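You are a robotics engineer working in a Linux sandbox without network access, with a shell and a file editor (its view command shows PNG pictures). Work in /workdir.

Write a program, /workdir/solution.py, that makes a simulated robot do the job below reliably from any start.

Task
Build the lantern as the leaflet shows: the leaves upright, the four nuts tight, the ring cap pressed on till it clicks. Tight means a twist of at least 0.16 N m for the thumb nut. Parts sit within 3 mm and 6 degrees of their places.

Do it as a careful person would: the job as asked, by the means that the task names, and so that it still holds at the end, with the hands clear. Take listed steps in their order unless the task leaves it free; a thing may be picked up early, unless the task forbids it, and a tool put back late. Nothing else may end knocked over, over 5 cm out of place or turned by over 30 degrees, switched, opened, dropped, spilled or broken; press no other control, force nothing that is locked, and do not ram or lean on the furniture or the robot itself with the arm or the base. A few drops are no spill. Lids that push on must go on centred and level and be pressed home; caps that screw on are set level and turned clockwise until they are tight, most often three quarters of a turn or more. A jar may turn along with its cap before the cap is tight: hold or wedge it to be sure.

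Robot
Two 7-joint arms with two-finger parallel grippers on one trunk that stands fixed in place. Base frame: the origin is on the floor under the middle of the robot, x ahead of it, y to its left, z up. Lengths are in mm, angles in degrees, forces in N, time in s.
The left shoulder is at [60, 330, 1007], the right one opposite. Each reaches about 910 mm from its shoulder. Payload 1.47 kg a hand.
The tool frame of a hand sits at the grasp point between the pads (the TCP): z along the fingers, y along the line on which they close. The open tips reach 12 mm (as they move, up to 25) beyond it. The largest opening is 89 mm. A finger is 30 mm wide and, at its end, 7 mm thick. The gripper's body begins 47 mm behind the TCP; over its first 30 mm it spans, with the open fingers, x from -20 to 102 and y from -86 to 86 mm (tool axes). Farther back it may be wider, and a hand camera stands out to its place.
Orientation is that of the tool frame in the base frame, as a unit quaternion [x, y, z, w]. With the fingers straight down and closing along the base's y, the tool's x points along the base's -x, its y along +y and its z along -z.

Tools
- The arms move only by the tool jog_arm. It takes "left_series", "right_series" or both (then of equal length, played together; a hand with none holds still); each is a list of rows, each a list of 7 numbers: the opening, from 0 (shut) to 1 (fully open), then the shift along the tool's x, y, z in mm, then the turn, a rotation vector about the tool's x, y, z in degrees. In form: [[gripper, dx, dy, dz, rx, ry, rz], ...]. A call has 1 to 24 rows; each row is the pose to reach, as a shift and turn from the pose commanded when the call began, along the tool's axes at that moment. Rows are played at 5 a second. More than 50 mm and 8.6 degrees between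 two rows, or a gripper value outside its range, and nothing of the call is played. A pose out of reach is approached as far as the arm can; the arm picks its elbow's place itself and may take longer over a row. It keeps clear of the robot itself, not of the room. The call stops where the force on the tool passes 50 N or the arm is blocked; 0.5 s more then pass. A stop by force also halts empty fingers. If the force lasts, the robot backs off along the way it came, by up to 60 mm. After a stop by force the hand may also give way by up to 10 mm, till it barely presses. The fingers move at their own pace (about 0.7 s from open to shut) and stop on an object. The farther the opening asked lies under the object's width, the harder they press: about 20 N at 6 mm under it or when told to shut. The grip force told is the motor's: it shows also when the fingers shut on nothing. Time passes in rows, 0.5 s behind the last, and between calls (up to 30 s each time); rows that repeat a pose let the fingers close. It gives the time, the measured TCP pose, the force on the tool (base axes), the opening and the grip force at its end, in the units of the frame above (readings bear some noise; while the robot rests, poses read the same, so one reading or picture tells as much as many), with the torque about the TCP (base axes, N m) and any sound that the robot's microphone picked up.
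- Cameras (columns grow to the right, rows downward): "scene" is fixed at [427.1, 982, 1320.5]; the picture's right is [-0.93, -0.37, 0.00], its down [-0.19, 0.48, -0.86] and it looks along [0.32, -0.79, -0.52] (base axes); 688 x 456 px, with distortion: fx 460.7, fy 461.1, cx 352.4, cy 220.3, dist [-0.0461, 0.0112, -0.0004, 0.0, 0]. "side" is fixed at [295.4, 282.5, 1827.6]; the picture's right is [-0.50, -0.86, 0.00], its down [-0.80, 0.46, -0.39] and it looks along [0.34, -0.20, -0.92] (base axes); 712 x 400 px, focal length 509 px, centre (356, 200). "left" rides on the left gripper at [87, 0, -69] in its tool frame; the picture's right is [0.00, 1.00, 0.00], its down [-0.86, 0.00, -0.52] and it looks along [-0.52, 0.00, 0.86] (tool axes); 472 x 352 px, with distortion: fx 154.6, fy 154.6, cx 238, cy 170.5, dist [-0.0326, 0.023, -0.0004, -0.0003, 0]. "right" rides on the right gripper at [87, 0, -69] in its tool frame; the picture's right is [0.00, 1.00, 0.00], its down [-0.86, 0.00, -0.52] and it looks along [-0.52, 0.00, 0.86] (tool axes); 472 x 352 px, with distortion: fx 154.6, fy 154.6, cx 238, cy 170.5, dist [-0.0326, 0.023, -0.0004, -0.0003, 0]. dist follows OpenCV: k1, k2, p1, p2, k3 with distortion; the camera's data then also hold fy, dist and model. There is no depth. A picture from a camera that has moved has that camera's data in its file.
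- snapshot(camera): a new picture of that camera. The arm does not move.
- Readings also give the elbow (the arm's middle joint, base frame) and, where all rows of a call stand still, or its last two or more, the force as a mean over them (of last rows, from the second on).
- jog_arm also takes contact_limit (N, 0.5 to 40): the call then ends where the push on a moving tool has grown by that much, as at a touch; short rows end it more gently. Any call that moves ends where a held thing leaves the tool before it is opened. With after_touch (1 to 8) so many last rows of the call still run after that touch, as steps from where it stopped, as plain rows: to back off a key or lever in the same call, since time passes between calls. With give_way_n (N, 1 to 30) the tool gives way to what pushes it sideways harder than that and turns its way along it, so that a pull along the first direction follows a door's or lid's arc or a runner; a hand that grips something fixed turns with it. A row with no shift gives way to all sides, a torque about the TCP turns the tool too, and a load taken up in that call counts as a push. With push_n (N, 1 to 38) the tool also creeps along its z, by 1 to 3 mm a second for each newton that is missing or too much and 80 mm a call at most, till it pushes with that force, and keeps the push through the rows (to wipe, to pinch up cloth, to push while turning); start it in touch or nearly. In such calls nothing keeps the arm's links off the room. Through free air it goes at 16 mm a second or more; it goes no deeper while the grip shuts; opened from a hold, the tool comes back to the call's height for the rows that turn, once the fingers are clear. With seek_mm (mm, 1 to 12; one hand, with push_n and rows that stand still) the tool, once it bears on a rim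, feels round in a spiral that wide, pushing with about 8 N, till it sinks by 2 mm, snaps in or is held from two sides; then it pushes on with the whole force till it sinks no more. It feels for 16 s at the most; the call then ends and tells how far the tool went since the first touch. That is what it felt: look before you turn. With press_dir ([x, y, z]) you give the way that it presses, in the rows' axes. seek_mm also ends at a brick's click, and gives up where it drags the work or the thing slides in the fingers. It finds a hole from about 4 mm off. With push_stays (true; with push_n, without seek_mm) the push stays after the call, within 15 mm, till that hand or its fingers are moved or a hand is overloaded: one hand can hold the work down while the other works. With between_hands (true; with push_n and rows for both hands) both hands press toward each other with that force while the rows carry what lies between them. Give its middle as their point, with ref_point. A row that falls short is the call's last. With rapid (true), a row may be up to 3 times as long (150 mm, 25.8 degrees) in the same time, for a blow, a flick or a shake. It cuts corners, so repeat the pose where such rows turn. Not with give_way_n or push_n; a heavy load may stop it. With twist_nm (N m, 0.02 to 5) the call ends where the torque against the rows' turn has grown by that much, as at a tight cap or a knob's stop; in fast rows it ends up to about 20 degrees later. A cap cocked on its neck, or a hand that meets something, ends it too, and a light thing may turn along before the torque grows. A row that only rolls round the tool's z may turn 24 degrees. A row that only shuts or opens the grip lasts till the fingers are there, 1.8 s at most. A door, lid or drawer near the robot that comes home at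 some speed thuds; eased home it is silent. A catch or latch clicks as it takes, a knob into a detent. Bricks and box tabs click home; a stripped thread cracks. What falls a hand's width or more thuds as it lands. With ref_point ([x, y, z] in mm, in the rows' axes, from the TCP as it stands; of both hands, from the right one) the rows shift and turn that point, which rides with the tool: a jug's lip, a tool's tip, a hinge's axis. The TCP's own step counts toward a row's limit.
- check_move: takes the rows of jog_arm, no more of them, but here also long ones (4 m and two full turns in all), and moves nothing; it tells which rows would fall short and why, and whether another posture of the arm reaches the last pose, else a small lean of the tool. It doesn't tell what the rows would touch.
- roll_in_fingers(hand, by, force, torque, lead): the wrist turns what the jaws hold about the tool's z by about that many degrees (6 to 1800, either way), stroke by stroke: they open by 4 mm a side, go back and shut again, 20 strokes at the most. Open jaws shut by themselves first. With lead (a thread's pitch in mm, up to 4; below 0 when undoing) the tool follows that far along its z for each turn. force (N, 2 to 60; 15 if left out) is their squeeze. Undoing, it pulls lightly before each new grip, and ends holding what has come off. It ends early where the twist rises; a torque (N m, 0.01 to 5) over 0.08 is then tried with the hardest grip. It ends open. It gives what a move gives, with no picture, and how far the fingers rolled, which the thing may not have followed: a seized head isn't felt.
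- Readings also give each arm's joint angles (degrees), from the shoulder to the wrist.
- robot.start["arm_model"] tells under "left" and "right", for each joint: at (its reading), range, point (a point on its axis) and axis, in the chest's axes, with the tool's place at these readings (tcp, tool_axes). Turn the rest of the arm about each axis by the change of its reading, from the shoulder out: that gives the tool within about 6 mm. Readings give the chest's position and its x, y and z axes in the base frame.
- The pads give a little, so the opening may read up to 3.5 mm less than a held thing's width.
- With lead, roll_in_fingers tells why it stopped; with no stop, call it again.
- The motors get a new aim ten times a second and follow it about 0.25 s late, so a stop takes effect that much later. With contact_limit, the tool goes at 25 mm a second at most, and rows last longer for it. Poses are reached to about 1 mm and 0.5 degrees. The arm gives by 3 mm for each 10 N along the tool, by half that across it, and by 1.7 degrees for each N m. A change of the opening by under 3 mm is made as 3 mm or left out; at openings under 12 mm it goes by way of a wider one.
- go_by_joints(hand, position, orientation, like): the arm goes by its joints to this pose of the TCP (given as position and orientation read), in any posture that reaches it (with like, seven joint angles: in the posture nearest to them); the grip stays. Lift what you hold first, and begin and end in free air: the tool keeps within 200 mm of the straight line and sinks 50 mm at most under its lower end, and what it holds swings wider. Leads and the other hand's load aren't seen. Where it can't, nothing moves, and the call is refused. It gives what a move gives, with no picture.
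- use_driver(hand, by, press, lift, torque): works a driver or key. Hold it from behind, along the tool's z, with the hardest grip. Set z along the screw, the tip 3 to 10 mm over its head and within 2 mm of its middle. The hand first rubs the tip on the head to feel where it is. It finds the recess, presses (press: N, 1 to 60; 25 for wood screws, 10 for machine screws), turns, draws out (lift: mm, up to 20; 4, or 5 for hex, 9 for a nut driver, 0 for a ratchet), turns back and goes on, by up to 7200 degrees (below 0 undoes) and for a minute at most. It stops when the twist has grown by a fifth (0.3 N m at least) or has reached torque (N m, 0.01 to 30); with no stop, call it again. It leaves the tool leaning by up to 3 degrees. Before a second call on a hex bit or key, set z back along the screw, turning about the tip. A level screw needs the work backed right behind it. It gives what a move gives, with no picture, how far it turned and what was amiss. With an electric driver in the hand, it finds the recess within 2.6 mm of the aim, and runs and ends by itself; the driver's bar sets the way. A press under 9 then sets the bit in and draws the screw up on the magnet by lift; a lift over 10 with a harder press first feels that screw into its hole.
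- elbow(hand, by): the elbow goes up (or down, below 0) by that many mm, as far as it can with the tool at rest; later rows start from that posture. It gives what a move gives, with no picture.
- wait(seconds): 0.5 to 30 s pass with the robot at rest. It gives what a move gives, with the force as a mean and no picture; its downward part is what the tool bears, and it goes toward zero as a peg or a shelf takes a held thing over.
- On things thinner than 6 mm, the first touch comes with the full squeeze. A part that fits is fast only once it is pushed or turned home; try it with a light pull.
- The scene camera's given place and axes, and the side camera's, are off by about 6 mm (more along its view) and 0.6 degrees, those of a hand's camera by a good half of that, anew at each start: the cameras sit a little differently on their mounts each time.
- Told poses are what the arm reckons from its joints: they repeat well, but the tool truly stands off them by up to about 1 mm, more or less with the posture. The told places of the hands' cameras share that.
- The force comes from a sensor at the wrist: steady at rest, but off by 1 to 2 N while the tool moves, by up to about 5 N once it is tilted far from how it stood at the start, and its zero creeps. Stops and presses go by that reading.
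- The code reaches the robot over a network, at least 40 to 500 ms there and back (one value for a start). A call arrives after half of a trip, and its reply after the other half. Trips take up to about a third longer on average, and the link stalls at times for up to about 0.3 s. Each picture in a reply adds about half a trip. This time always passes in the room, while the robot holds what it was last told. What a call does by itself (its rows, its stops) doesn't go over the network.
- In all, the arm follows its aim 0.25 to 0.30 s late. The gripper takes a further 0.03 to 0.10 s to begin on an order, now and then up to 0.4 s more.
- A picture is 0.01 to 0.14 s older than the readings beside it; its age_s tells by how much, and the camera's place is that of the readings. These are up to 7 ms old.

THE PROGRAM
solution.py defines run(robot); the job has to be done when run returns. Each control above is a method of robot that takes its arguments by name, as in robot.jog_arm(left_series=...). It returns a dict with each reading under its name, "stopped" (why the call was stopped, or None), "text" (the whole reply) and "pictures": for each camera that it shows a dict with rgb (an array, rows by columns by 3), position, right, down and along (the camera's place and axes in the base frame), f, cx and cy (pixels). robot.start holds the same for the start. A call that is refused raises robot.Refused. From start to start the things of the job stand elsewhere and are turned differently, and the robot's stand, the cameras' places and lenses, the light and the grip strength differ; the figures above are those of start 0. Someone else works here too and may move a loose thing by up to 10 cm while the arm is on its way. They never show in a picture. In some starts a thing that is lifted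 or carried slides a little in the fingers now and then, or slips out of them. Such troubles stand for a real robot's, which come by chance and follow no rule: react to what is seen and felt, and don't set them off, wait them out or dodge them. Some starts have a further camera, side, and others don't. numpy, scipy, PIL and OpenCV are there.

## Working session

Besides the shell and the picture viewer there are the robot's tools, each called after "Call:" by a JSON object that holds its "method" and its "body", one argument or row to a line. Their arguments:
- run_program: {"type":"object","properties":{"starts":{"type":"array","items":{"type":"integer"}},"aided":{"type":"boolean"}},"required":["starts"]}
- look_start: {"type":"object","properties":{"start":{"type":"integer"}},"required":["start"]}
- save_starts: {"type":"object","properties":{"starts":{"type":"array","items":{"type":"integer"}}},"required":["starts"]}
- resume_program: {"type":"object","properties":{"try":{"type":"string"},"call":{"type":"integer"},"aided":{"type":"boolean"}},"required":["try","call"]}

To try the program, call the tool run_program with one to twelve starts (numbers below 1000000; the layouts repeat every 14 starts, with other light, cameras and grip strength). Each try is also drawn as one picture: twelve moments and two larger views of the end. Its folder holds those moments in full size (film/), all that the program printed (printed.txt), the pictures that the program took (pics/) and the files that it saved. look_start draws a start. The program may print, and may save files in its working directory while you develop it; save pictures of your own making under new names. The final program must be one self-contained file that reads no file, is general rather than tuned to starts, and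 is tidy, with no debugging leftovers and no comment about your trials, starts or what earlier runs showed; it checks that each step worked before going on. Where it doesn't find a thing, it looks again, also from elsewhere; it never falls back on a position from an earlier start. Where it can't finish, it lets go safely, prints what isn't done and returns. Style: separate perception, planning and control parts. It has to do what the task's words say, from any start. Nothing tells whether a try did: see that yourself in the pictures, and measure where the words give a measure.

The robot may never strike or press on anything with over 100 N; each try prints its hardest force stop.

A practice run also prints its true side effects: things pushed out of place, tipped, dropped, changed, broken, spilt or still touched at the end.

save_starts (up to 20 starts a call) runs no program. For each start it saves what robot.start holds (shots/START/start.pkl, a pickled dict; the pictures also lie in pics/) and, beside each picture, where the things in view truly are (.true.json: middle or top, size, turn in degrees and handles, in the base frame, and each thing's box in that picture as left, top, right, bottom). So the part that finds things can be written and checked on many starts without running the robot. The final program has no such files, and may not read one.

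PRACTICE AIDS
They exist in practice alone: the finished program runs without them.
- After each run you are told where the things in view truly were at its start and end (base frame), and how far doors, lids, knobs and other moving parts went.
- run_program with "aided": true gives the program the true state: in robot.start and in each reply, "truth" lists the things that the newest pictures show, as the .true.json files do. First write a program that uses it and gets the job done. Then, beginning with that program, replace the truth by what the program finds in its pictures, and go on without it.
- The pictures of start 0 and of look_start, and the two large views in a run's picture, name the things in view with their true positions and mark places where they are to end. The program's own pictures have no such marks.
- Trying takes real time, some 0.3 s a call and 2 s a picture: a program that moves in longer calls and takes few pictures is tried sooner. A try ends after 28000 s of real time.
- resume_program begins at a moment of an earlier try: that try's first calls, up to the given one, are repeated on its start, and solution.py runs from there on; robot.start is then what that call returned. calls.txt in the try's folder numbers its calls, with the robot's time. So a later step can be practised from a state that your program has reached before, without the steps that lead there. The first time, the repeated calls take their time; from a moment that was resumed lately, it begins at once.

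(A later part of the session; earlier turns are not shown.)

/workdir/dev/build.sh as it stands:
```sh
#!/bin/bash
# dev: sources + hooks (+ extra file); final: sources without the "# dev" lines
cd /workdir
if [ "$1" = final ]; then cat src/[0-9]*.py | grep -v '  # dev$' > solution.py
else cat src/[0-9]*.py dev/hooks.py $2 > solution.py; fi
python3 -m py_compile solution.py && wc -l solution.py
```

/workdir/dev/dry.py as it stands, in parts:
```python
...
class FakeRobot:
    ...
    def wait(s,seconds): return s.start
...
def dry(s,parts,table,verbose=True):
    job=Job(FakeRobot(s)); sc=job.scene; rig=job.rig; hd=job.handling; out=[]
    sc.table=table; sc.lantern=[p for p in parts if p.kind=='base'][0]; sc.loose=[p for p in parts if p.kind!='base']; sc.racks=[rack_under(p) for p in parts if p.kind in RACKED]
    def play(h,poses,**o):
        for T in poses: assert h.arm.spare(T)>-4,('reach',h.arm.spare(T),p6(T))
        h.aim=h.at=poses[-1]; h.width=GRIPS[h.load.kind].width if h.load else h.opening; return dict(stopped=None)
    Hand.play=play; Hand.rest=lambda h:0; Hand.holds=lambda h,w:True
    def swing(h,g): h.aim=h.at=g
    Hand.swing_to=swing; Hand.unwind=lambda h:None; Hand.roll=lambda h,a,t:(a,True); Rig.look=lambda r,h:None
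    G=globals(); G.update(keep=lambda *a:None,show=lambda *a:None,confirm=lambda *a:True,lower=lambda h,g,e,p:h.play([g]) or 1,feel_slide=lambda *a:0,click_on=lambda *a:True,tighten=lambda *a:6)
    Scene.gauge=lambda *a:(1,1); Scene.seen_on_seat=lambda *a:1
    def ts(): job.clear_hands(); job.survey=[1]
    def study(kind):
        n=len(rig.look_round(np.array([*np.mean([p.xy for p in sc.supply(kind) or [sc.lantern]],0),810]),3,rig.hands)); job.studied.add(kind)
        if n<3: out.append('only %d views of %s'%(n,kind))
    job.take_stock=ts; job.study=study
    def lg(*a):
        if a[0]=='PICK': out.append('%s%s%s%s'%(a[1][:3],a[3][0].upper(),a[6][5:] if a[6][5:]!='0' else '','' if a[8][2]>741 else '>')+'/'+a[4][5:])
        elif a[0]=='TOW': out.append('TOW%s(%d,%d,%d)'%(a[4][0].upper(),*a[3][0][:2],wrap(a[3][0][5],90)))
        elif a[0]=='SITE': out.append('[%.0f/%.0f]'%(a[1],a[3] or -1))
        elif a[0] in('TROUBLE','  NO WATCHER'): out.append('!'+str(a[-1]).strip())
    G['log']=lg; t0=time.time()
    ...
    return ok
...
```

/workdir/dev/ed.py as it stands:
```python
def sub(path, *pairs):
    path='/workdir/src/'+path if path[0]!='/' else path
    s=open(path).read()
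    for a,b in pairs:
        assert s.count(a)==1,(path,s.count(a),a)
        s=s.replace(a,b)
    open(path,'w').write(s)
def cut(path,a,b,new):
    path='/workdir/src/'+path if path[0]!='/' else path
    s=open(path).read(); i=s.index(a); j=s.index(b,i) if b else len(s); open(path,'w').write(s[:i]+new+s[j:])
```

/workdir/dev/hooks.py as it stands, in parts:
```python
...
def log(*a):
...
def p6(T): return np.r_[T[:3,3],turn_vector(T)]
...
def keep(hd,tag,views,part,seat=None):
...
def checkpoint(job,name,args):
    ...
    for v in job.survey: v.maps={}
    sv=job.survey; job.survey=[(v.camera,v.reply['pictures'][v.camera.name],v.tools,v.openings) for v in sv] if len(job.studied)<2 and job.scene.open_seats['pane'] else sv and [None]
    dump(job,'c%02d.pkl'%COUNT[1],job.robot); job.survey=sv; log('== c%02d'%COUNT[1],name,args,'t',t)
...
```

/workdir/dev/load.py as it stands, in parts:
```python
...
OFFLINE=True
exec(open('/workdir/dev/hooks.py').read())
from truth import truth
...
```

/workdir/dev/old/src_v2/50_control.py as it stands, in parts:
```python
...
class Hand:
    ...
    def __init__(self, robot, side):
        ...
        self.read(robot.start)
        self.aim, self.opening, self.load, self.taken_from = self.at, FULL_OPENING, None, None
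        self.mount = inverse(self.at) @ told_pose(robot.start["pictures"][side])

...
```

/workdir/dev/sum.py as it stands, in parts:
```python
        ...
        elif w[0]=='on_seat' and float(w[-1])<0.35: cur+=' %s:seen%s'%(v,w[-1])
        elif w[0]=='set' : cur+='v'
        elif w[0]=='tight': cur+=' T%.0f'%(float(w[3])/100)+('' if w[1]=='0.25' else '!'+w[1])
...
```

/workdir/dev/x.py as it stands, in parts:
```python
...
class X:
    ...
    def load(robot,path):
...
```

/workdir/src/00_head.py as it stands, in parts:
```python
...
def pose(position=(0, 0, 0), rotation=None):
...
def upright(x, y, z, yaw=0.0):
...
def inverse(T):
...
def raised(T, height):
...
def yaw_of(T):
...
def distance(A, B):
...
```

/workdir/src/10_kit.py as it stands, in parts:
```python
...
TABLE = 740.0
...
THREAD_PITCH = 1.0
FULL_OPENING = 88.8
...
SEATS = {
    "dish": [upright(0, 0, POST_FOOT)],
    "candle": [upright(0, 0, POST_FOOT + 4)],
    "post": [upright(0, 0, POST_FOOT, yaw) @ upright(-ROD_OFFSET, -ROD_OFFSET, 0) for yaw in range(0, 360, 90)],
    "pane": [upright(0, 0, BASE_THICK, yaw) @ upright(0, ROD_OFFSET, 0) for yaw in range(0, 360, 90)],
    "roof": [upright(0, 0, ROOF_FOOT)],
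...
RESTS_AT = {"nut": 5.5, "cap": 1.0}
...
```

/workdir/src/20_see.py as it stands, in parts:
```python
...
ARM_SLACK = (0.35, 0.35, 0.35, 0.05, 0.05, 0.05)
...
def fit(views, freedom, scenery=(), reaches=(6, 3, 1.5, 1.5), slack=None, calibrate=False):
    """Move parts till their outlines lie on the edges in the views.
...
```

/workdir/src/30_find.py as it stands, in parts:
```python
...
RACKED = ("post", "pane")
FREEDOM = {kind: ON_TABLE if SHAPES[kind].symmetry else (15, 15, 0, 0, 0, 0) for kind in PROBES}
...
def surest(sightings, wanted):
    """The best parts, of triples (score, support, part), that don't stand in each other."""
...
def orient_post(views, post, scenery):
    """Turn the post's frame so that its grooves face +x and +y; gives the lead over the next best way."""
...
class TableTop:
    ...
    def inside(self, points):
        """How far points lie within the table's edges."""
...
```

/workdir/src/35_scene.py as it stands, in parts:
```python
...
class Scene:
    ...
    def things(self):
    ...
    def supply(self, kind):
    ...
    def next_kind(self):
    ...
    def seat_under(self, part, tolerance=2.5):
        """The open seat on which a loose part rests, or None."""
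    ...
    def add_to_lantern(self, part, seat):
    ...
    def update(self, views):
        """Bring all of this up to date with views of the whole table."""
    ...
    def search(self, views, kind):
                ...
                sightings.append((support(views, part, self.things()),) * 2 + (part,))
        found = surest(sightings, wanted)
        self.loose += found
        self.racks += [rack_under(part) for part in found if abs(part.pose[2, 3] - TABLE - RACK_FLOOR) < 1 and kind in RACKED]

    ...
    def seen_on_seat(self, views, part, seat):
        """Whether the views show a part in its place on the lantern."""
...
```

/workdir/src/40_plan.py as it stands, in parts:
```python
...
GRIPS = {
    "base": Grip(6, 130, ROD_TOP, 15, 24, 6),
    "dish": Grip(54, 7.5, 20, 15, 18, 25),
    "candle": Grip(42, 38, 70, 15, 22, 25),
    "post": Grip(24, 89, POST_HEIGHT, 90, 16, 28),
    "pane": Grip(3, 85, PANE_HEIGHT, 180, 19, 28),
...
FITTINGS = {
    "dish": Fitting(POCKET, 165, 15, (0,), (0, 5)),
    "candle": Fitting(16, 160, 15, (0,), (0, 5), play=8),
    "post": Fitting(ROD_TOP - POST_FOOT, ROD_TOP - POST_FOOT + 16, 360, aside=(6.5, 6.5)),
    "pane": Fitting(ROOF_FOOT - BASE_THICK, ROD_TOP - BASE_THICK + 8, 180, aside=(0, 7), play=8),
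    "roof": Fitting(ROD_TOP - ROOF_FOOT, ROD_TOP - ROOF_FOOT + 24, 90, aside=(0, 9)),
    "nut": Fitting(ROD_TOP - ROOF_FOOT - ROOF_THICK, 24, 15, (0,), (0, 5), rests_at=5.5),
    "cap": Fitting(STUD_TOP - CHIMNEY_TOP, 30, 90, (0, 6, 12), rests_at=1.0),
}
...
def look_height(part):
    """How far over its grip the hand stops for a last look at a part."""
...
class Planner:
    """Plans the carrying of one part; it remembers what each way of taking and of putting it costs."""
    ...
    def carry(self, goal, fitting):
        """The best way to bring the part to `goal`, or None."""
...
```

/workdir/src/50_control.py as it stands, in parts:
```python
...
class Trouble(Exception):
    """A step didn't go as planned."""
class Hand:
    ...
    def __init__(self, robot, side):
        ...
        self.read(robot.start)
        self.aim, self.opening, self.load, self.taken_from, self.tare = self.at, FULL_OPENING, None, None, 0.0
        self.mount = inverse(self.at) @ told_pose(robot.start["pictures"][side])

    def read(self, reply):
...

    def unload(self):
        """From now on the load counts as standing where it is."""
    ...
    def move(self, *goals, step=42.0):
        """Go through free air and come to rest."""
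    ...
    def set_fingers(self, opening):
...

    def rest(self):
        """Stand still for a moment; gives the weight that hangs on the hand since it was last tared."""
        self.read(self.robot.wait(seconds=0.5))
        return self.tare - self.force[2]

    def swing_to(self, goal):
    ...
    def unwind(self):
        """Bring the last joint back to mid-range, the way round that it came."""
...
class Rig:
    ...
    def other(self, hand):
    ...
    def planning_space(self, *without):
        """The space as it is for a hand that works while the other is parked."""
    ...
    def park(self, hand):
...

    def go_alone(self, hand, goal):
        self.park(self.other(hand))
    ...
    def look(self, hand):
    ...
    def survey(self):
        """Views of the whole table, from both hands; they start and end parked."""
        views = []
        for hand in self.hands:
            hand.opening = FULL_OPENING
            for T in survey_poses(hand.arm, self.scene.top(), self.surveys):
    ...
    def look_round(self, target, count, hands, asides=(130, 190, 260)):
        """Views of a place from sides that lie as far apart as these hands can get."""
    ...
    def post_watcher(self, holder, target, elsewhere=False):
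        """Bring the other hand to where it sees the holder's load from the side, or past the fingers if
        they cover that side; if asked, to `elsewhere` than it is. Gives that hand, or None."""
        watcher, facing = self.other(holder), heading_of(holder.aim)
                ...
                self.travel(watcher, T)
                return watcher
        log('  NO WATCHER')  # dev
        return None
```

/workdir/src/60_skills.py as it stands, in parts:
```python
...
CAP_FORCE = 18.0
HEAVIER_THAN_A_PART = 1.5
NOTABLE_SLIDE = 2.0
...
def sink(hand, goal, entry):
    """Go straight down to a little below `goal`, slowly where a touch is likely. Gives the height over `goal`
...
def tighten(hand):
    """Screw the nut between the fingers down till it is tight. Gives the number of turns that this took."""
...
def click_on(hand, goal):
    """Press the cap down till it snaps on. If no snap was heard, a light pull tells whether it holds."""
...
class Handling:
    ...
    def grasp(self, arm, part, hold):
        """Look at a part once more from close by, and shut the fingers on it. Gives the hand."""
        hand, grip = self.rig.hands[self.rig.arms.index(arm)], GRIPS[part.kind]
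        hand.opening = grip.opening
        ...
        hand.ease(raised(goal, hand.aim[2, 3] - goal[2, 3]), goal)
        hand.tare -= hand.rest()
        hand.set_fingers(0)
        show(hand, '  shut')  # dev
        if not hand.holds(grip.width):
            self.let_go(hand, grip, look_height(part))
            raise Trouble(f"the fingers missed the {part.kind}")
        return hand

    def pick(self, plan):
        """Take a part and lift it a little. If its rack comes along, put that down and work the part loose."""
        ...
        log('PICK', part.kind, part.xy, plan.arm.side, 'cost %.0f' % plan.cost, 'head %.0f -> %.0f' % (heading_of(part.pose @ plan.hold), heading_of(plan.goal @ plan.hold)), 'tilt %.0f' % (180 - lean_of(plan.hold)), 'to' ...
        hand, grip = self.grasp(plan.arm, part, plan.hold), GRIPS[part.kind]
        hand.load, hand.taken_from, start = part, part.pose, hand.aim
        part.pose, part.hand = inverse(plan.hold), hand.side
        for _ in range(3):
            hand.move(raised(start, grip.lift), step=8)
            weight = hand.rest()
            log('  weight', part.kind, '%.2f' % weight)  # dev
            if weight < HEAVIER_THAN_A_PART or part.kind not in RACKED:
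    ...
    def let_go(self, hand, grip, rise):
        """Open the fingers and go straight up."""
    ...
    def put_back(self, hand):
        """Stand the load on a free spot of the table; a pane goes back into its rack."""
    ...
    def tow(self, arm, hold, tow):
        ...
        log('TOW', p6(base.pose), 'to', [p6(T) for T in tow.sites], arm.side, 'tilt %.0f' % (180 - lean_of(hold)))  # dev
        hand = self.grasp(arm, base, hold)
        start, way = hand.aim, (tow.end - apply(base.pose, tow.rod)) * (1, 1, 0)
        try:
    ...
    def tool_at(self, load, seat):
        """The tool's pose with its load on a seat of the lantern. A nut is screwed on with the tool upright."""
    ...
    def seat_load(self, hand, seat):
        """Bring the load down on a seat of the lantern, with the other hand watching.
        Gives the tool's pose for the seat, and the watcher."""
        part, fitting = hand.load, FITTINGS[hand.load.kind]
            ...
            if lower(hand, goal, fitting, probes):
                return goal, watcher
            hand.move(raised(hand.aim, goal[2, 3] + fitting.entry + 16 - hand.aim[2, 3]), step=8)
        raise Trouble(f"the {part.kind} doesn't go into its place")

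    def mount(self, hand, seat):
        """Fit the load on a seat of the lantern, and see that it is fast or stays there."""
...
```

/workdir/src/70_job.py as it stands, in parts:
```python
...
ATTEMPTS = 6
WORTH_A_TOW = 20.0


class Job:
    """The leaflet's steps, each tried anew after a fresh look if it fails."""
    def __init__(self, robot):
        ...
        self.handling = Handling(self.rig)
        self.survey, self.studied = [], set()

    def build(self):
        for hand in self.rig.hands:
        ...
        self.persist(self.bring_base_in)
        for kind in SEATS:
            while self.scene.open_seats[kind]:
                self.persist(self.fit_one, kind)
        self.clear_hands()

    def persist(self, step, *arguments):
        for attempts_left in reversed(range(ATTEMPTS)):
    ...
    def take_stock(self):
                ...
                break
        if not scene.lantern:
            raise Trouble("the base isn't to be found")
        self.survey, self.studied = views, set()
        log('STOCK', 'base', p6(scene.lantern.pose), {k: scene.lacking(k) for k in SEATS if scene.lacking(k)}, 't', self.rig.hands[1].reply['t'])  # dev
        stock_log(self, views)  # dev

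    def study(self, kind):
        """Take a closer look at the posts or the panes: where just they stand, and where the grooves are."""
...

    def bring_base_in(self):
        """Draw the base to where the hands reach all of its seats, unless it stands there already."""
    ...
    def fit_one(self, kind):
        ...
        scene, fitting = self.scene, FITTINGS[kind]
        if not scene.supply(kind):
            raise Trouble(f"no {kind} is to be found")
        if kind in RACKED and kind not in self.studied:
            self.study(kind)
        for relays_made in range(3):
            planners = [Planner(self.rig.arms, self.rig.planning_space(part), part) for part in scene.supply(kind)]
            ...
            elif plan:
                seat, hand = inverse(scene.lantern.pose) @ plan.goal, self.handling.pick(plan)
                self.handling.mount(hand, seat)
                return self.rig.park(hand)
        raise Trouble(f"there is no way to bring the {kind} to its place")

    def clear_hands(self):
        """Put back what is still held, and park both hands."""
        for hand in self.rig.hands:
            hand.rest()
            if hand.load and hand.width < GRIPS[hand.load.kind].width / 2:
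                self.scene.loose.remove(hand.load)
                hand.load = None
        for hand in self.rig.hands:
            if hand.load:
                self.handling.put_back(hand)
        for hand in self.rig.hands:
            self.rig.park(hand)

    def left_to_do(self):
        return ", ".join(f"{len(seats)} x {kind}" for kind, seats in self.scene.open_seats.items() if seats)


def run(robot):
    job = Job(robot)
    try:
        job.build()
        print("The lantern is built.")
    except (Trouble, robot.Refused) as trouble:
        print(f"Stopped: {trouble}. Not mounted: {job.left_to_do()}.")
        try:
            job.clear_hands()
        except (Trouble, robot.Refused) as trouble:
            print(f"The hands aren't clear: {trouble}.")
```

View /workdir/view/a.png

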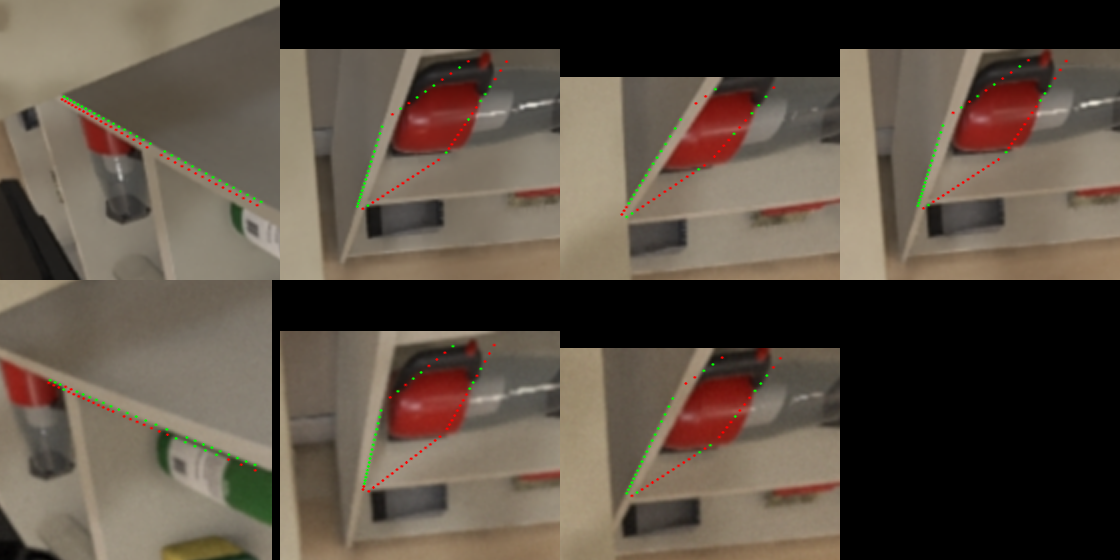

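```bash
cd /workdir; cat > /tmp/e2.py <<'EOF'
exec(open('/workdir/dev/ed.py').read())
sub('35_scene.py',('''        found = surest(sightings, wanted)
''','''        found = surest([each for each in sightings if not self.table or self.table.inside(each[2].xy) > 0], wanted)
'''))
sub('40_plan.py',('''(0,), (0, 5), rests_at=5.5),''','''(0,), (0, 5), rests_at=RESTS_AT["nut"]),'''),('''rests_at=1.0)''','''rests_at=RESTS_AT["cap"])'''))
sub('50_control.py',('''        self.aim, self.opening, self.load, self.taken_from, self.tare = self.at, FULL_OPENING, None, None, 0.0''','''        self.aim, self.opening, self.load, self.taken_from = self.at, FULL_OPENING, None, None'''),
('''    def rest(self):
        """Stand still for a moment; gives the weight that hangs on the hand since it was last tared."""
        self.read(self.robot.wait(seconds=0.5))
        return self.tare - self.force[2]
''','''    def refresh(self):
        self.read(self.robot.wait(seconds=0.5))
'''),
('''        """Views of the whole table, from both hands; they start and end parked."""
        views = []
        for hand in self.hands:
            hand.opening''','''        """Views of the whole table, from both hands; they end parked."""
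        views = []
        self.park_both()
        for hand in self.hands:
            hand.opening'''),
('''    def go_alone(''','''    def park_both(self):
        for hand in self.hands:
            self.park(hand)

    def go_alone('''))
sub('60_skills.py',('''        hand.tare -= hand.rest()
        hand.set_fingers(0)
''','''        free, hand.heard_snap = hand.force, False
        hand.set_fingers(0)
'''),
('''            raise Trouble(f"the fingers missed the {part.kind}")
        return hand
''','''            raise Trouble(f"the fingers missed the {part.kind}")
        return hand, free
'''),
('''and shut the fingers on it. Gives the hand."""''','''and shut the fingers on it.
        Gives the hand, and the force that it read while it was empty."""'''),
('''        hand, grip = self.grasp(plan.arm, part, plan.hold), GRIPS[part.kind]
        hand.load, hand.taken_from, start = part, part.pose, hand.aim
        part.pose, part.hand = inverse(plan.hold), hand.side
''','''        hand, free = self.grasp(plan.arm, part, plan.hold)
        hand.take_up(part, plan.hold)
        grip, start = GRIPS[part.kind], hand.aim
'''),
('''            weight = hand.rest()
''','''            weight = free[2] - hand.force[2]
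'''),
('''        hand = self.grasp(arm, base, hold)
''','''        hand, _ = self.grasp(arm, base, hold)
'''),
('''        Gives the tool's pose for the seat, and the watcher."""''','''        Gives that hand, or None."""'''),
('''                return goal, watcher
''','''                return watcher
'''),('HEAVIER_THAN_A_PART = 1.5','HEAVIER_THAN_A_PART = 1.7'))
sub('50_control.py',('''    def unload(self):''','''    def take_up(self, part, hold):
        """From now on the part counts as held, with the tool at the pose `hold` in its frame."""
        self.load, self.taken_from = part, part.pose
        part.pose, part.hand = inverse(hold), self.side

    def unload(self):'''))
cut('60_skills.py','    def mount(self',None,'''    def secure(self, hand, seat, height, watcher=None):
        """Make the load fast, which rests that high over its seat, or let go of it and see that it stays there."""
        part = hand.load
        grip, rise = GRIPS[part.kind], look_height(part)
        if part.kind == "nut":
            self.rig.park(self.rig.other(hand))
            hand.unload()
            try:
                done = tighten(hand) * THREAD_PITCH > height - 2
            finally:
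                self.let_go(hand, grip, rise)
                hand.unwind()
        elif part.kind == "cap":
            goal = self.tool_at(part, seat)
            if not click_on(hand, goal):
                hand.move(raised(goal, FITTINGS["cap"].rise), step=8)
                raise Trouble("the cap doesn't click on")
            self.let_go(hand, grip, rise)
            done = True
        else:
            self.let_go(hand, grip, rise)
            views = [self.rig.look(each) for each in (hand, watcher) if each]
            keep(self, 'done_' + part.kind, views, part, seat)  # dev
            done = self.scene.seen_on_seat(views, part, seat)
        if not done:
            raise Trouble(f"the {part.kind} isn't fast in its place")
        log('MOUNTED', part.kind, 't', hand.reply['t'])  # dev
        self.scene.add_to_lantern(part, seat)
        self.rig.park(hand)

    def mount(self, plan):
        """Fetch a part and fit it on its seat."""
        seat, hand = inverse(self.scene.lantern.pose) @ plan.goal, self.pick(plan)
        watcher = self.seat_load(hand, seat)
        self.secure(hand, seat, FITTINGS[plan.part.kind].rests_at, watcher)

    def finish(self, part, seat):
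        """Do what is still to be done to a part that was found on its seat."""
        log('FINISH', part.kind, p6(inverse(self.scene.lantern.pose @ seat) @ part.pose))  # dev
        if part.kind not in RESTS_AT:
            return self.scene.add_to_lantern(part, seat)
        goal = self.scene.lantern.pose @ seat
        plan = Planner(self.rig.arms, self.rig.planning_space(part), part).carry(goal, FITTINGS[part.kind])
        if not plan:
            raise Trouble(f"the {part.kind} can't be reached in its place")
        hand, _ = self.grasp(plan.arm, part, plan.hold)
        height, seat = part.pose[2, 3] - goal[2, 3], seat @ upright(0, 0, 0, yaw_of(part.pose) - yaw_of(goal))
        hand.take_up(part, plan.hold)
        self.secure(hand, seat, height)

    def abandon(self, hand):
        """The last resort: lower the load where it is till it bears on something, and let go."""
        part = hand.load
        sink(hand, raised(hand.aim, TABLE - (hand.aim @ part.pose)[2, 3]), 0)
        self.let_go(hand, GRIPS[part.kind], look_height(part))
''')
sub('70_job.py',('''        self.survey, self.studied = [], set()

''','''        self.survey, self.studied, self.lost_at = [], set(), None

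'''),
('''                break
        if not scene.lantern:
            raise Trouble("the base isn't to be found")
        self.survey, self.studied = views, set()
''','''                break
            if self.lost_at is not None:
                views += self.rig.look_round(self.lost_at, 3, self.rig.hands)
                self.lost_at = None
        if not scene.lantern:
            raise Trouble("the base isn't to be found")
        self.survey, self.lost_at = views, None
'''),
('''        if kind in RACKED and kind not in self.studied:
            self.study(kind)
''','''        for part in scene.supply(kind):
            if scene.seat_under(part) is not None:
                return self.handling.finish(part, scene.seat_under(part))
        while kind in RACKED and not self.studied.issuperset(scene.supply(kind)):
            self.study([part for part in scene.supply(kind) if part not in self.studied])
'''),
('''                seat, hand = inverse(scene.lantern.pose) @ plan.goal, self.handling.pick(plan)
                self.handling.mount(hand, seat)
                return self.rig.park(hand)
''','''                return self.handling.mount(plan)
'''))
cut('70_job.py','    def study(self','    def bring_base_in','''    def study(self, parts):
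        """Take a closer look at the first of these posts or panes and at those beside it: where just they stand,
        and where the grooves are."""
        parts = [part for part in parts if distance(part.pose, parts[0].pose) < 200]
        middle, scenery = np.array([*np.mean([part.xy for part in parts], 0), TABLE + 70]), self.scene.things()
        views = list(self.survey)
        for count in (3, 5):
            views += self.rig.look_round(middle, count, self.rig.hands)
            fit(views, {part: FREEDOM[part.kind] for part in parts}, scenery, (2, 1.5), {view: ARM_SLACK for view in views})
            leads = [orient_post(views, part, scenery) for part in parts if part.kind == "post"]
            log('  leads', np.array(leads))  # dev
            if min(leads, default=1) > CLEAR_LEAD:
                break
        self.studied.update(parts)

''')
cut('70_job.py','    def clear_hands(self',None,'''    def clear_hands(self):
        """Put back what is still held, and park both hands."""
        for hand in self.rig.hands:
            hand.refresh()
            if hand.load and hand.width < GRIPS[hand.load.kind].width / 2:
                self.scene.loose.remove(hand.load)
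                hand.load, self.lost_at = None, np.array([*hand.at[:2, 3], TABLE + 20])
        for hand in self.rig.hands:
            if hand.load:
                self.handling.put_back(hand)
        self.rig.park_both()

    def withdraw(self):
        """Get the hands empty and clear when the job can't go on. Tells whether they are."""
        for attempt in range(3):
            try:
                for hand in self.rig.hands:
                    if hand.load and attempt:
                        self.handling.abandon(hand)
                self.clear_hands()
                return True
            except (Trouble, self.robot.Refused):
                continue
        return False

    def left_to_do(self):
        return ", ".join(f"{len(seats)} x {kind}" for kind, seats in self.scene.open_seats.items() if seats) or "nothing"


def run(robot):
    job = Job(robot)
    try:
        job.build()
        print("The lantern is built.")
    except (Trouble, robot.Refused) as trouble:
        print(f"Stopped: {trouble}. Not mounted: {job.left_to_do()}.")
        if not job.withdraw():
            print("The hands aren't clear of the table.")
''')
sub('70_job.py',('''WORTH_A_TOW = 20.0
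''','''WORTH_A_TOW = 20.0
CLEAR_LEAD = 0.5
'''),('''        self.clear_hands()

    def persist(''','''        self.rig.park_both()

    def persist('''))
sub('/workdir/dev/hooks.py',("if len(job.studied)<2 and job.scene.open_seats['pane'] else","if len(job.studied)<8 and job.scene.open_seats['pane'] else"))
sub('/workdir/dev/dry.py',("Hand.rest=lambda h:0","Hand.refresh=lambda h:0"),
('''    def study(kind):
        n=len(rig.look_round(np.array([*np.mean([p.xy for p in sc.supply(kind) or [sc.lantern]],0),810]),3,rig.hands)); job.studied.add(kind)
        if n<3: out.append('only %d views of %s'%(n,kind))''','''    def study(ps):
        n=len(rig.look_round(np.array([*np.mean([p.xy for p in ps],0),810]),3,rig.hands)); job.studied.update(ps)
        if n<3: out.append('only %d views of %s'%(n,ps[0].kind))'''))
sub('/workdir/dev/sum.py',("        elif w[0]=='set' :","""        elif w[0]=='feel': cur+=' f'+w[1] if w[1]=='None' or abs(float(w[1]))>1.2 else ''
        elif w[0]=='weight': cur+=' w'+w[2] if float(w[2])>1.3 and w[1] in('post','pane') else ''
        elif w[0]=='FINISH': cur+=' |FIN'+w[1]
        elif w[0]=='set' :"""))
EOF
python3 /tmp/e2.py; export OMP_NUM_THREADS=1; (python3 dev/dry.py 0 8 > /tmp/a.txt 2>&1 &); python3 dev/dry.py 3 13; sleep 5; cat /tmp/a.txt; grep -h leads runs/016*/log.txt | grep -v '\[\]'; dev/build.sh dev
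```

```text
3 OK 31s [inf/94] disL>/2 nutR>/3 nutL>/3 canL>/2 TOWL(576,49,-41) [51/50] disL/15 canL/10 posR/8 posR/3 posR18/16 posR24>/15 posL/6 panL/11 panL/12 panL/13 panL/12 rooR/3 nutL/16 nutR/18 nutR/19 nutL/21 capL/2
13 OK 24s [inf/95] disR>/2 nutL>/1 nutL>/11 nutL>/2 nutL>/2 TOWL(587,91,24) [45/42] disL/18 canL/13 posR/8 posR6/12 posR24/15 posR30/19 panL6/17 panL6/9 panL12/18 panL12/11 rooR6/8 nutL/15 nutL/16 nutL/20 nutL/20 capL/3
0 OK 28s [inf/93] canL>/0 nutL>/1 nutR>/2 nutL>/3 TOWR(603,110,27) [43/42] disL/15 canL/10 posR6/10 posR30/18 posR6/23 posR30/23 panL/12 panL/12 panL/14 panL/8 rooR12/11 nutL/15 nutL/16 nutR/17 nutL36>/21 nutL/21 capL/6
8 OK 26s [inf/175] disL>/3 nutL12>/10 nutR>/5 nutL>/2 TOWL(606,57,43) [118/95] disL/15 canL/13 posR/10 posR/7 posR24/15 posR24/18 panL6/13 panL12/24 panL6/25 panL6/8 rooR6/7 nutL/16 nutL/17 nutR/17 nutR30>/19 nutL/28 capL/2
  leads [0.83 1.   0.22 1.  ]
  leads [0.56 0.88 1.   1.  ]
  leads [1.45 1.1  1.14 1.  ]
  leads [1.76 1.92 1.   1.  ]
  leads [1.08 1.   0.92 0.97]
  leads [1.67 1.71 1.   1.  ]
  leads [1.48 1.   1.   0.93]
  leads [1.8  2.   1.88 1.64]
  leads [2. 2.]
  leads [2.]
  leads [1.29 1.   1.01 0.99]
  leads [1.45 1.   1.09 1.  ]
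  leads [1.   0.64 1.   1.06]
  leads [1.06 0.9  1.   1.  ]
  leads [1. 1.]
  leads [0.94 1.  ]
2224 solution.py
```

```bash
cd /workdir; cat > /tmp/e3.py <<'EOF'
exec(open('/workdir/dev/ed.py').read())
sub('70_job.py',('''        for kind in SEATS:
            while self.scene.open_seats[kind]:
                self.persist(self.fit_one, kind)
''','''        while self.scene.next_kind():
            self.persist(self.fit_one, self.scene.next_kind())
'''),('''        if not scene.supply(kind):
            raise''','''        if not scene.open_seats[kind]:
            return
        if not scene.supply(kind):
            raise'''))
EOF
python3 /tmp/e3.py; dev/build.sh dev
```

```text
2225 solution.py
```

Call:
{"method": "run_program", "body": {
  "starts": [25,29,30,36,21,14,60,61],
  "aided": true
}}

```text
start 25: the program ran to its end; ended at 1818 s after 1009 calls; force stops 0; side effects: none; picture: runs/018_start25/film.png
truly, at the start (base frame, mm): lantern base middle [799.0, 147.0, 822.0], turned 0.0 degrees; candle dish middle [543.0, 138.0, 750.0], turned 79.0 degrees; lantern candle middle [599.0, 386.0, 778.0], turned -65.0 degrees; corner post middle [530.0, -159.0, 808.0], turned 98.0 degrees; leaf pane middle [752.0, 471.0, 805.0], turned -11.0 degrees; corner post middle [540.0, -225.0, 808.0], turned 98.0 degrees; leaf pane middle [743.0, 423.0, 805.0], turned -11.0 degrees; corner post middle [604.0, -149.0, 808.0], turned 98.0 degrees; leaf pane middle [734.0, 376.0, 805.0], turned -11.0 degrees; corner post middle [613.0, -214.0, 808.0], turned 98.0 degrees; leaf pane middle [726.0, 329.0, 805.0], turned -11.0 degrees; lantern roof middle [897.0, -91.0, 774.0], turned 170.0 degrees; ring cap middle [629.0, 603.0, 767.0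], turned 88.0 degrees; thumb nut middle [679.0, 243.0, 748.0], turned 92.0 degrees; thumb nut middle [546.0, 65.0, 748.0], turned 166.0 degrees; thumb nut middle [592.0, 220.0, 748.0], turned -64.0 degrees
truly, at the end (base frame, mm): lantern base middle [577.0, 40.0, 822.0], turned -15.0 degrees; candle dish middle [577.0, 39.0, 767.0], turned 79.0 degrees; lantern candle middle [577.0, 38.0, 799.0], turned -140.0 degrees; corner post middle [618.0, -32.0, 819.0], turned 75.0 degrees; leaf pane middle [752.0, 472.0, 805.0], turned -11.0 degrees; corner post middle [507.0, -2.0, 819.0], turned -15.0 degrees; leaf pane middle [742.0, 423.0, 805.0], turned -11.0 degrees; corner post middle [648.0, 81.0, 819.0], turned 164.0 degrees; leaf pane middle [733.0, 378.0, 805.0], turned -11.0 degrees; corner post middle [536.0, 111.0, 819.0], turned -105.0 degrees; leaf pane middle [730.0, 328.0, 813.0], turned -11.0 degrees; lantern roof middle [897.0, -91.0, 774.0], turned 170.0 degrees; ring cap middle [629.0, 603.0, 767.0], turned 88.0 degrees; thumb nut middle [679.0, 243.0, 748.0], turned 92.0 degrees; thumb nut middle [524.0, 210.0, 748.0], turned -178.0 degrees; thumb nut middle [592.0, 220.0, 748.0], turned -64.0 degrees
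Stopped: the pane doesn't go back into its rack. Not mounted: 4 x pane, 1 x roof, 4 x nut, 1 x cap.

start 29: the program ran to its end; ended at 2780 s after 880 calls; force stops 0; side effects: none; picture: runs/018_start29/film.png
truly, at the start (base frame, mm): lantern base middle [716.0, 207.0, 822.0], turned -170.0 degrees; candle dish middle [616.0, 603.0, 750.0], turned -146.0 degrees; lantern candle middle [510.0, 205.0, 778.0], turned -144.0 degrees; corner post middle [686.0, -229.0, 808.0], turned 103.0 degrees; leaf pane middle [736.0, 563.0, 805.0], turned 3.0 degrees; corner post middle [701.0, -293.0, 808.0], turned 103.0 degrees; leaf pane middle [738.0, 515.0, 805.0], turned 3.0 degrees; corner post middle [758.0, -212.0, 808.0], turned 103.0 degrees; leaf pane middle [740.0, 467.0, 805.0], turned 3.0 degrees; corner post middle [773.0, -277.0, 808.0], turned 103.0 degrees; leaf pane middle [742.0, 419.0, 805.0], turned 3.0 degrees; lantern roof middle [741.0, -65.0, 774.0], turned -96.0 degrees; ring cap middle [551.0, 499.0, 767.0], turned 60.0 degrees; thumb nut middle [588.0, 290.0, 748.0], turned -49.0 degrees; thumb nut middle [599.0, 139.0, 748.0], turned -95.0 degrees; thumb nut middle [553.0, 118.0, 748.0], turned 99.0 degrees
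truly, at the end (base frame, mm): lantern base middle [587.0, 152.0, 822.0], turned 170.0 degrees; candle dish middle [587.0, 151.0, 767.0], turned 175.0 degrees; lantern candle middle [587.0, 151.0, 799.0], turned -138.0 degrees; corner post middle [520.0, 105.0, 819.0], turned -10.0 degrees; leaf pane middle [597.0, 209.0, 821.0], turned -10.0 degrees; corner post middle [540.0, 219.0, 819.0], turned -100.0 degrees; leaf pane middle [577.0, 94.0, 821.0], turned -10.0 degrees; corner post middle [634.0, 85.0, 819.0], turned 80.0 degrees; leaf pane middle [645.0, 143.0, 821.0], turned -100.0 degrees; corner post middle [654.0, 199.0, 819.0], turned 170.0 degrees; leaf pane middle [530.0, 161.0, 821.0], turned -100.0 degrees; lantern roof middle [587.0, 153.0, 916.0], turned -100.0 degrees; ring cap middle [587.0, 153.0, 969.0], turned -8.0 degrees; thumb nut middle [654.0, 199.0, 899.0], turned -123.0 degrees; thumb nut middle [540.0, 219.0, 899.0], turned 75.0 degrees; thumb nut middle [634.0, 85.0, 899.0], turned 59.0 degrees
The lantern is built.

start 30: the program ran to its end; ended at 2635 s after 953 calls; force stops 0; side effects: none; picture: runs/018_start30/film.png
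truly, at the start (base frame, mm): lantern base middle [795.0, -19.0, 822.0], turned 47.0 degrees; candle dish middle [634.0, 96.0, 750.0], turned -124.0 degrees; lantern candle middle [579.0, 283.0, 778.0], turned -100.0 degrees; corner post middle [577.0, -408.0, 808.0], turned 115.0 degrees; leaf pane middle [689.0, 365.0, 805.0], turned 12.0 degrees; corner post middle [605.0, -468.0, 808.0], turned 115.0 degrees; leaf pane middle [699.0, 318.0, 805.0], turned 12.0 degrees; corner post middle [643.0, -377.0, 808.0], turned 115.0 degrees; leaf pane middle [710.0, 271.0, 805.0], turned 12.0 degrees; corner post middle [672.0, -436.0, 808.0], turned 115.0 degrees; leaf pane middle [720.0, 224.0, 805.0], turned 12.0 degrees; lantern roof middle [590.0, -207.0, 774.0], turned -91.0 degrees; ring cap middle [569.0, 373.0, 767.0], turned 173.0 degrees; thumb nut middle [517.0, -33.0, 748.0], turned 109.0 degrees; thumb nut middle [655.0, 22.0, 748.0], turned 151.0 degrees; thumb nut middle [532.0, 75.0, 748.0], turned 102.0 degrees
truly, at the end (base frame, mm): lantern base middle [593.0, 51.0, 822.0], turned 20.0 degrees; candle dish middle [592.0, 51.0, 767.0], turned -162.0 degrees; lantern candle middle [593.0, 50.0, 799.0], turned -35.0 degrees; corner post middle [559.0, -24.0, 819.0], turned 20.0 degrees; leaf pane middle [613.0, -5.0, 821.0], turned 20.0 degrees; corner post middle [627.0, 125.0, 819.0], turned -160.0 degrees; leaf pane middle [538.0, 30.0, 821.0], turned -70.0 degrees; corner post middle [518.0, 85.0, 819.0], turned -69.0 degrees; leaf pane middle [572.0, 105.0, 821.0], turned 20.0 degrees; corner post middle [667.0, 16.0, 819.0], turned 110.0 degrees; leaf pane middle [647.0, 70.0, 821.0], turned -70.0 degrees; lantern roof middle [593.0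, 51.0, 916.0], turned -70.0 degrees; ring cap middle [569.0, 373.0, 767.0], turned 173.0 degrees; thumb nut middle [558.0, -24.0, 899.0], turned 83.0 degrees; thumb nut middle [518.0, 85.0, 899.0], turned -34.0 degrees; thumb nut middle [627.0, 125.0, 899.0], turned 98.0 degrees
Stopped: the nut isn't where it was. Not mounted: 1 x nut, 1 x cap.

start 36: the program ran to its end; ended at 2470 s after 879 calls; force stops 0; side effects: none; picture: runs/018_start36/film.png
truly, at the start (base frame, mm): lantern base middle [877.0, 54.0, 822.0], turned -40.0 degrees; candle dish middle [592.0, 205.0, 750.0], turned -100.0 degrees; lantern candle middle [613.0, 282.0, 778.0], turned 0.0 degrees; corner post middle [596.0, -376.0, 808.0], turned 80.0 degrees; leaf pane middle [735.0, 362.0, 805.0], turned 7.0 degrees; corner post middle [585.0, -441.0, 808.0], turned 80.0 degrees; leaf pane middle [741.0, 314.0, 805.0], turned 7.0 degrees; corner post middle [669.0, -389.0, 808.0], turned 80.0 degrees; leaf pane middle [747.0, 267.0, 805.0], turned 7.0 degrees; corner post middle [657.0, -454.0, 808.0], turned 80.0 degrees; leaf pane middle [753.0, 219.0, 805.0], turned 7.0 degrees; lantern roof middle [675.0, -211.0, 774.0], turned -179.0 degrees; ring cap middle [623.0, 441.0, 767.0], turned 90.0 degrees; thumb nut middle [685.0, -38.0, 748.0], turned 13.0 degrees; thumb nut middle [624.0, 126.0, 748.0], turned -47.0 degrees; thumb nut middle [715.0, 25.0, 748.0], turned 49.0 degrees
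truly, at the end (base frame, mm): lantern base middle [610.0, 103.0, 822.0], turned -48.0 degrees; candle dish middle [610.0, 103.0, 767.0], turned -69.0 degrees; lantern candle middle [609.0, 103.0, 799.0], turned 87.0 degrees; corner post middle [606.0, 20.0, 819.0], turned 43.0 degrees; leaf pane middle [571.0, 145.0, 821.0], turned 43.0 degrees; corner post middle [613.0, 185.0, 819.0], turned -138.0 degrees; leaf pane middle [567.0, 63.0, 821.0], turned -48.0 degrees; corner post middle [528.0, 106.0, 819.0], turned -48.0 degrees; leaf pane middle [652.0, 142.0, 822.0], turned -48.0 degrees; corner post middle [692.0, 99.0, 819.0], turned 133.0 degrees; leaf pane middle [648.0, 59.0, 821.0], turned 42.0 degrees; lantern roof middle [610.0, 102.0, 916.0], turned -138.0 degrees; ring cap middle [610.0, 102.0, 969.0], turned 41.0 degrees; thumb nut middle [606.0, 21.0, 899.0], turned -41.0 degrees; thumb nut middle [613.0, 185.0, 899.0], turned -58.0 degrees; thumb nut middle [528.0, 106.0, 899.0], turned 57.0 degrees
The lantern is built.

start 21: the program ran to its end; ended at 2351 s after 711 calls; force stops 0; side effects: none; picture: runs/018_start21/film.png
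truly, at the start (base frame, mm): lantern base middle [596.0, -64.0, 822.0], turned 166.0 degrees; candle dish middle [735.0, 649.0, 750.0], turned 121.0 degrees; lantern candle middle [767.0, 238.0, 778.0], turned 160.0 degrees; corner post middle [655.0, -219.0, 808.0], turned 58.0 degrees; leaf pane middle [680.0, 511.0, 805.0], turned 0.0 degrees; corner post middle [620.0, -275.0, 808.0], turned 58.0 degrees; leaf pane middle [680.0, 463.0, 805.0], turned 0.0 degrees; corner post middle [718.0, -258.0, 808.0], turned 58.0 degrees; leaf pane middle [680.0, 415.0, 805.0], turned 0.0 degrees; corner post middle [683.0, -315.0, 808.0], turned 58.0 degrees; leaf pane middle [680.0, 367.0, 805.0], turned 0.0 degrees; lantern roof middle [843.0, -37.0, 774.0], turned -55.0 degrees; ring cap middle [537.0, 398.0, 767.0], turned 50.0 degrees; thumb nut middle [592.0, 90.0, 748.0], turned 27.0 degrees; thumb nut middle [705.0, 240.0, 748.0], turned 62.0 degrees; thumb nut middle [549.0, 320.0, 748.0], turned 6.0 degrees
truly, at the end (base frame, mm): lantern base middle [550.0, -55.0, 822.0], turned 178.0 degrees; candle dish middle [550.0, -55.0, 767.0], turned 89.0 degrees; lantern candle middle [550.0, -55.0, 799.0], turned 158.0 degrees; corner post middle [494.0, 5.0, 819.0], turned -92.0 degrees; leaf pane middle [553.0, 3.0, 821.0], turned -2.0 degrees; corner post middle [610.0, 0.0, 819.0], turned 176.0 degrees; leaf pane middle [492.0, -52.0, 821.0], turned -92.0 degrees; corner post middle [489.0, -110.0, 819.0], turned -2.0 degrees; leaf pane middle [607.0, -58.0, 821.0], turned -93.0 degrees; corner post middle [605.0, -116.0, 819.0], turned 88.0 degrees; leaf pane middle [547.0, -113.0, 821.0], turned -3.0 degrees; lantern roof middle [549.0, -56.0, 916.0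], turned -2.0 degrees; ring cap middle [549.0, -56.0, 969.0], turned -2.0 degrees; thumb nut middle [605.0, -116.0, 899.0], turned -82.0 degrees; thumb nut middle [610.0, 0.0, 899.0], turned 34.0 degrees; thumb nut middle [489.0, -111.0, 899.0], turned -37.0 degrees
The lantern is built.

start 14: the program ran to its end; ended at 1870 s after 804 calls; force stops 0; side effects: none; picture: runs/018_start14/film.png
truly, at the start (base frame, mm): lantern base middle [777.0, 70.0, 822.0], turned 174.0 degrees; candle dish middle [630.0, 553.0, 750.0], turned 82.0 degrees; lantern candle middle [540.0, 83.0, 778.0], turned -55.0 degrees; corner post middle [597.0, -260.0, 808.0], turned 68.0 degrees; leaf pane middle [697.0, 452.0, 805.0], turned -3.0 degrees; corner post middle [572.0, -321.0, 808.0], turned 68.0 degrees; leaf pane middle [694.0, 404.0, 805.0], turned -3.0 degrees; corner post middle [665.0, -288.0, 808.0], turned 68.0 degrees; leaf pane middle [691.0, 356.0, 805.0], turned -3.0 degrees; corner post middle [641.0, -349.0, 808.0], turned 68.0 degrees; leaf pane middle [688.0, 308.0, 805.0], turned -3.0 degrees; lantern roof middle [638.0, -131.0, 774.0], turned -93.0 degrees; ring cap middle [732.0, 220.0, 767.0], turned 34.0 degrees; thumb nut middle [860.0, 219.0, 748.0], turned -4.0 degrees; thumb nut middle [581.0, 206.0, 748.0], turned 79.0 degrees; thumb nut middle [605.0, 32.0, 748.0], turned 179.0 degrees
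truly, at the end (base frame, mm): lantern base middle [589.0, 131.0, 822.0], turned 129.0 degrees; candle dish middle [589.0, 131.0, 767.0], turned 17.0 degrees; lantern candle middle [588.0, 131.0, 799.0], turned -75.0 degrees; corner post middle [671.0, 122.0, 819.0], turned 129.0 degrees; leaf pane middle [697.0, 452.0, 805.0], turned -3.0 degrees; corner post middle [507.0, 139.0, 819.0], turned -51.0 degrees; leaf pane middle [694.0, 404.0, 805.0], turned -3.0 degrees; corner post middle [636.0, -350.0, 770.0], turned -51.0 degrees; leaf pane middle [691.0, 356.0, 805.0], turned -3.0 degrees; corner post middle [581.0, 49.0, 819.0], turned 39.0 degrees; leaf pane middle [688.0, 308.0, 805.0], turned -3.0 degrees; lantern roof middle [638.0, -131.0, 774.0], turned -93.0 degrees; ring cap middle [732.0, 220.0, 767.0], turned 34.0 degrees; thumb nut middle [860.0, 219.0, 748.0], turned -4.0 degrees; thumb nut middle [507.0, 301.0, 748.0], turned 94.0 degrees; thumb nut middle [509.0, -45.0, 748.0], turned 178.0 degrees
Stopped: no post is to be found. Not mounted: 1 x post, 4 x pane, 1 x roof, 4 x nut, 1 x cap.

start 60: the program ran to its end; ended at 2009 s after 843 calls; force stops 0; side effects: none; picture: runs/018_start60/film.png
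truly, at the start (base frame, mm): lantern base middle [787.0, 31.0, 822.0], turned -33.0 degrees; candle dish middle [511.0, 160.0, 750.0], turned 10.0 degrees; lantern candle middle [708.0, 453.0, 778.0], turned 122.0 degrees; corner post middle [617.0, -406.0, 808.0], turned 99.0 degrees; leaf pane middle [671.0, 346.0, 805.0], turned -11.0 degrees; corner post middle [627.0, -471.0, 808.0], turned 99.0 degrees; leaf pane middle [662.0, 299.0, 805.0], turned -11.0 degrees; corner post middle [691.0, -394.0, 808.0], turned 99.0 degrees; leaf pane middle [653.0, 252.0, 805.0], turned -11.0 degrees; corner post middle [700.0, -460.0, 808.0], turned 99.0 degrees; leaf pane middle [643.0, 205.0, 805.0], turned -11.0 degrees; lantern roof middle [596.0, -224.0, 774.0], turned -89.0 degrees; ring cap middle [564.0, 520.0, 767.0], turned 99.0 degrees; thumb nut middle [610.0, 27.0, 748.0], turned 142.0 degrees; thumb nut middle [537.0, 41.0, 748.0], turned -133.0 degrees; thumb nut middle [759.0, -133.0, 748.0], turned 56.0 degrees
truly, at the end (base frame, mm): lantern base middle [573.0, 30.0, 822.0], turned -43.0 degrees; candle dish middle [574.0, 30.0, 767.0], turned -18.0 degrees; lantern candle middle [575.0, 30.0, 799.0], turned 65.0 degrees; corner post middle [576.0, -52.0, 819.0], turned 47.0 degrees; leaf pane middle [671.0, 346.0, 805.0], turned -11.0 degrees; corner post middle [638.0, -531.0, 763.0], turned -81.0 degrees; leaf pane middle [662.0, 299.0, 805.0], turned -11.0 degrees; corner post middle [492.0, 27.0, 819.0], turned -42.0 degrees; leaf pane middle [653.0, 252.0, 805.0], turned -11.0 degrees; corner post middle [570.0, 113.0, 819.0], turned -133.0 degrees; leaf pane middle [643.0, 205.0, 805.0], turned -11.0 degrees; lantern roof middle [596.0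, -224.0, 774.0], turned -89.0 degrees; ring cap middle [564.0, 520.0, 767.0], turned 99.0 degrees; thumb nut middle [510.0, 180.0, 748.0], turned 173.0 degrees; thumb nut middle [510.0, 255.0, 748.0], turned 179.0 degrees; thumb nut middle [759.0, -133.0, 748.0], turned 56.0 degrees
Stopped: no post is to be found. Not mounted: 1 x post, 4 x pane, 1 x roof, 4 x nut, 1 x cap.

start 61: the program ran to its end; ended at 2724 s after 852 calls; force stops 0; side effects: none; picture: runs/018_start61/film.png
truly, at the start (base frame, mm): lantern base middle [708.0, 77.0, 822.0], turned 16.0 degrees; candle dish middle [881.0, 159.0, 750.0], turned -74.0 degrees; lantern candle middle [531.0, 595.0, 778.0], turned 158.0 degrees; corner post middle [682.0, -272.0, 808.0], turned 54.0 degrees; leaf pane middle [601.0, 439.0, 805.0], turned -6.0 degrees; corner post middle [643.0, -325.0, 808.0], turned 54.0 degrees; leaf pane middle [596.0, 391.0, 805.0], turned -6.0 degrees; corner post middle [741.0, -316.0, 808.0], turned 54.0 degrees; leaf pane middle [591.0, 344.0, 805.0], turned -6.0 degrees; corner post middle [702.0, -369.0, 808.0], turned 54.0 degrees; leaf pane middle [586.0, 296.0, 805.0], turned -6.0 degrees; lantern roof middle [624.0, -132.0, 774.0], turned -95.0 degrees; ring cap middle [614.0, 544.0, 767.0], turned -163.0 degrees; thumb nut middle [721.0, 362.0, 748.0], turned -53.0 degrees; thumb nut middle [533.0, 112.0, 748.0], turned 93.0 degrees; thumb nut middle [527.0, 9.0, 748.0], turned -23.0 degrees
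truly, at the end (base frame, mm): lantern base middle [599.0, 105.0, 822.0], turned 24.0 degrees; candle dish middle [600.0, 105.0, 767.0], turned -155.0 degrees; lantern candle middle [599.0, 105.0, 799.0], turned 79.0 degrees; corner post middle [522.0, 135.0, 819.0], turned -65.0 degrees; leaf pane middle [653.0, 129.0, 821.0], turned -66.0 degrees; corner post middle [628.0, 182.0, 819.0], turned -156.0 degrees; leaf pane middle [576.0, 159.0, 821.0], turned 24.0 degrees; corner post middle [676.0, 76.0, 819.0], turned 114.0 degrees; leaf pane middle [623.0, 52.0, 821.0], turned 24.0 degrees; corner post middle [570.0, 28.0, 819.0], turned 24.0 degrees; leaf pane middle [547.0, 81.0, 821.0], turned -66.0 degrees; lantern roof middle [599.0, 106.0, 916.0], turned -66.0 degrees; ring cap middle [599.0, 106.0, 969.0], turned 113.0 degrees; thumb nut middle [522.0, 134.0, 899.0], turned -115.0 degrees; thumb nut middle [628.0, 182.0, 899.0], turned 120.0 degrees; thumb nut middle [570.0, 29.0, 899.0], turned 27.0 degrees
The lantern is built.
```

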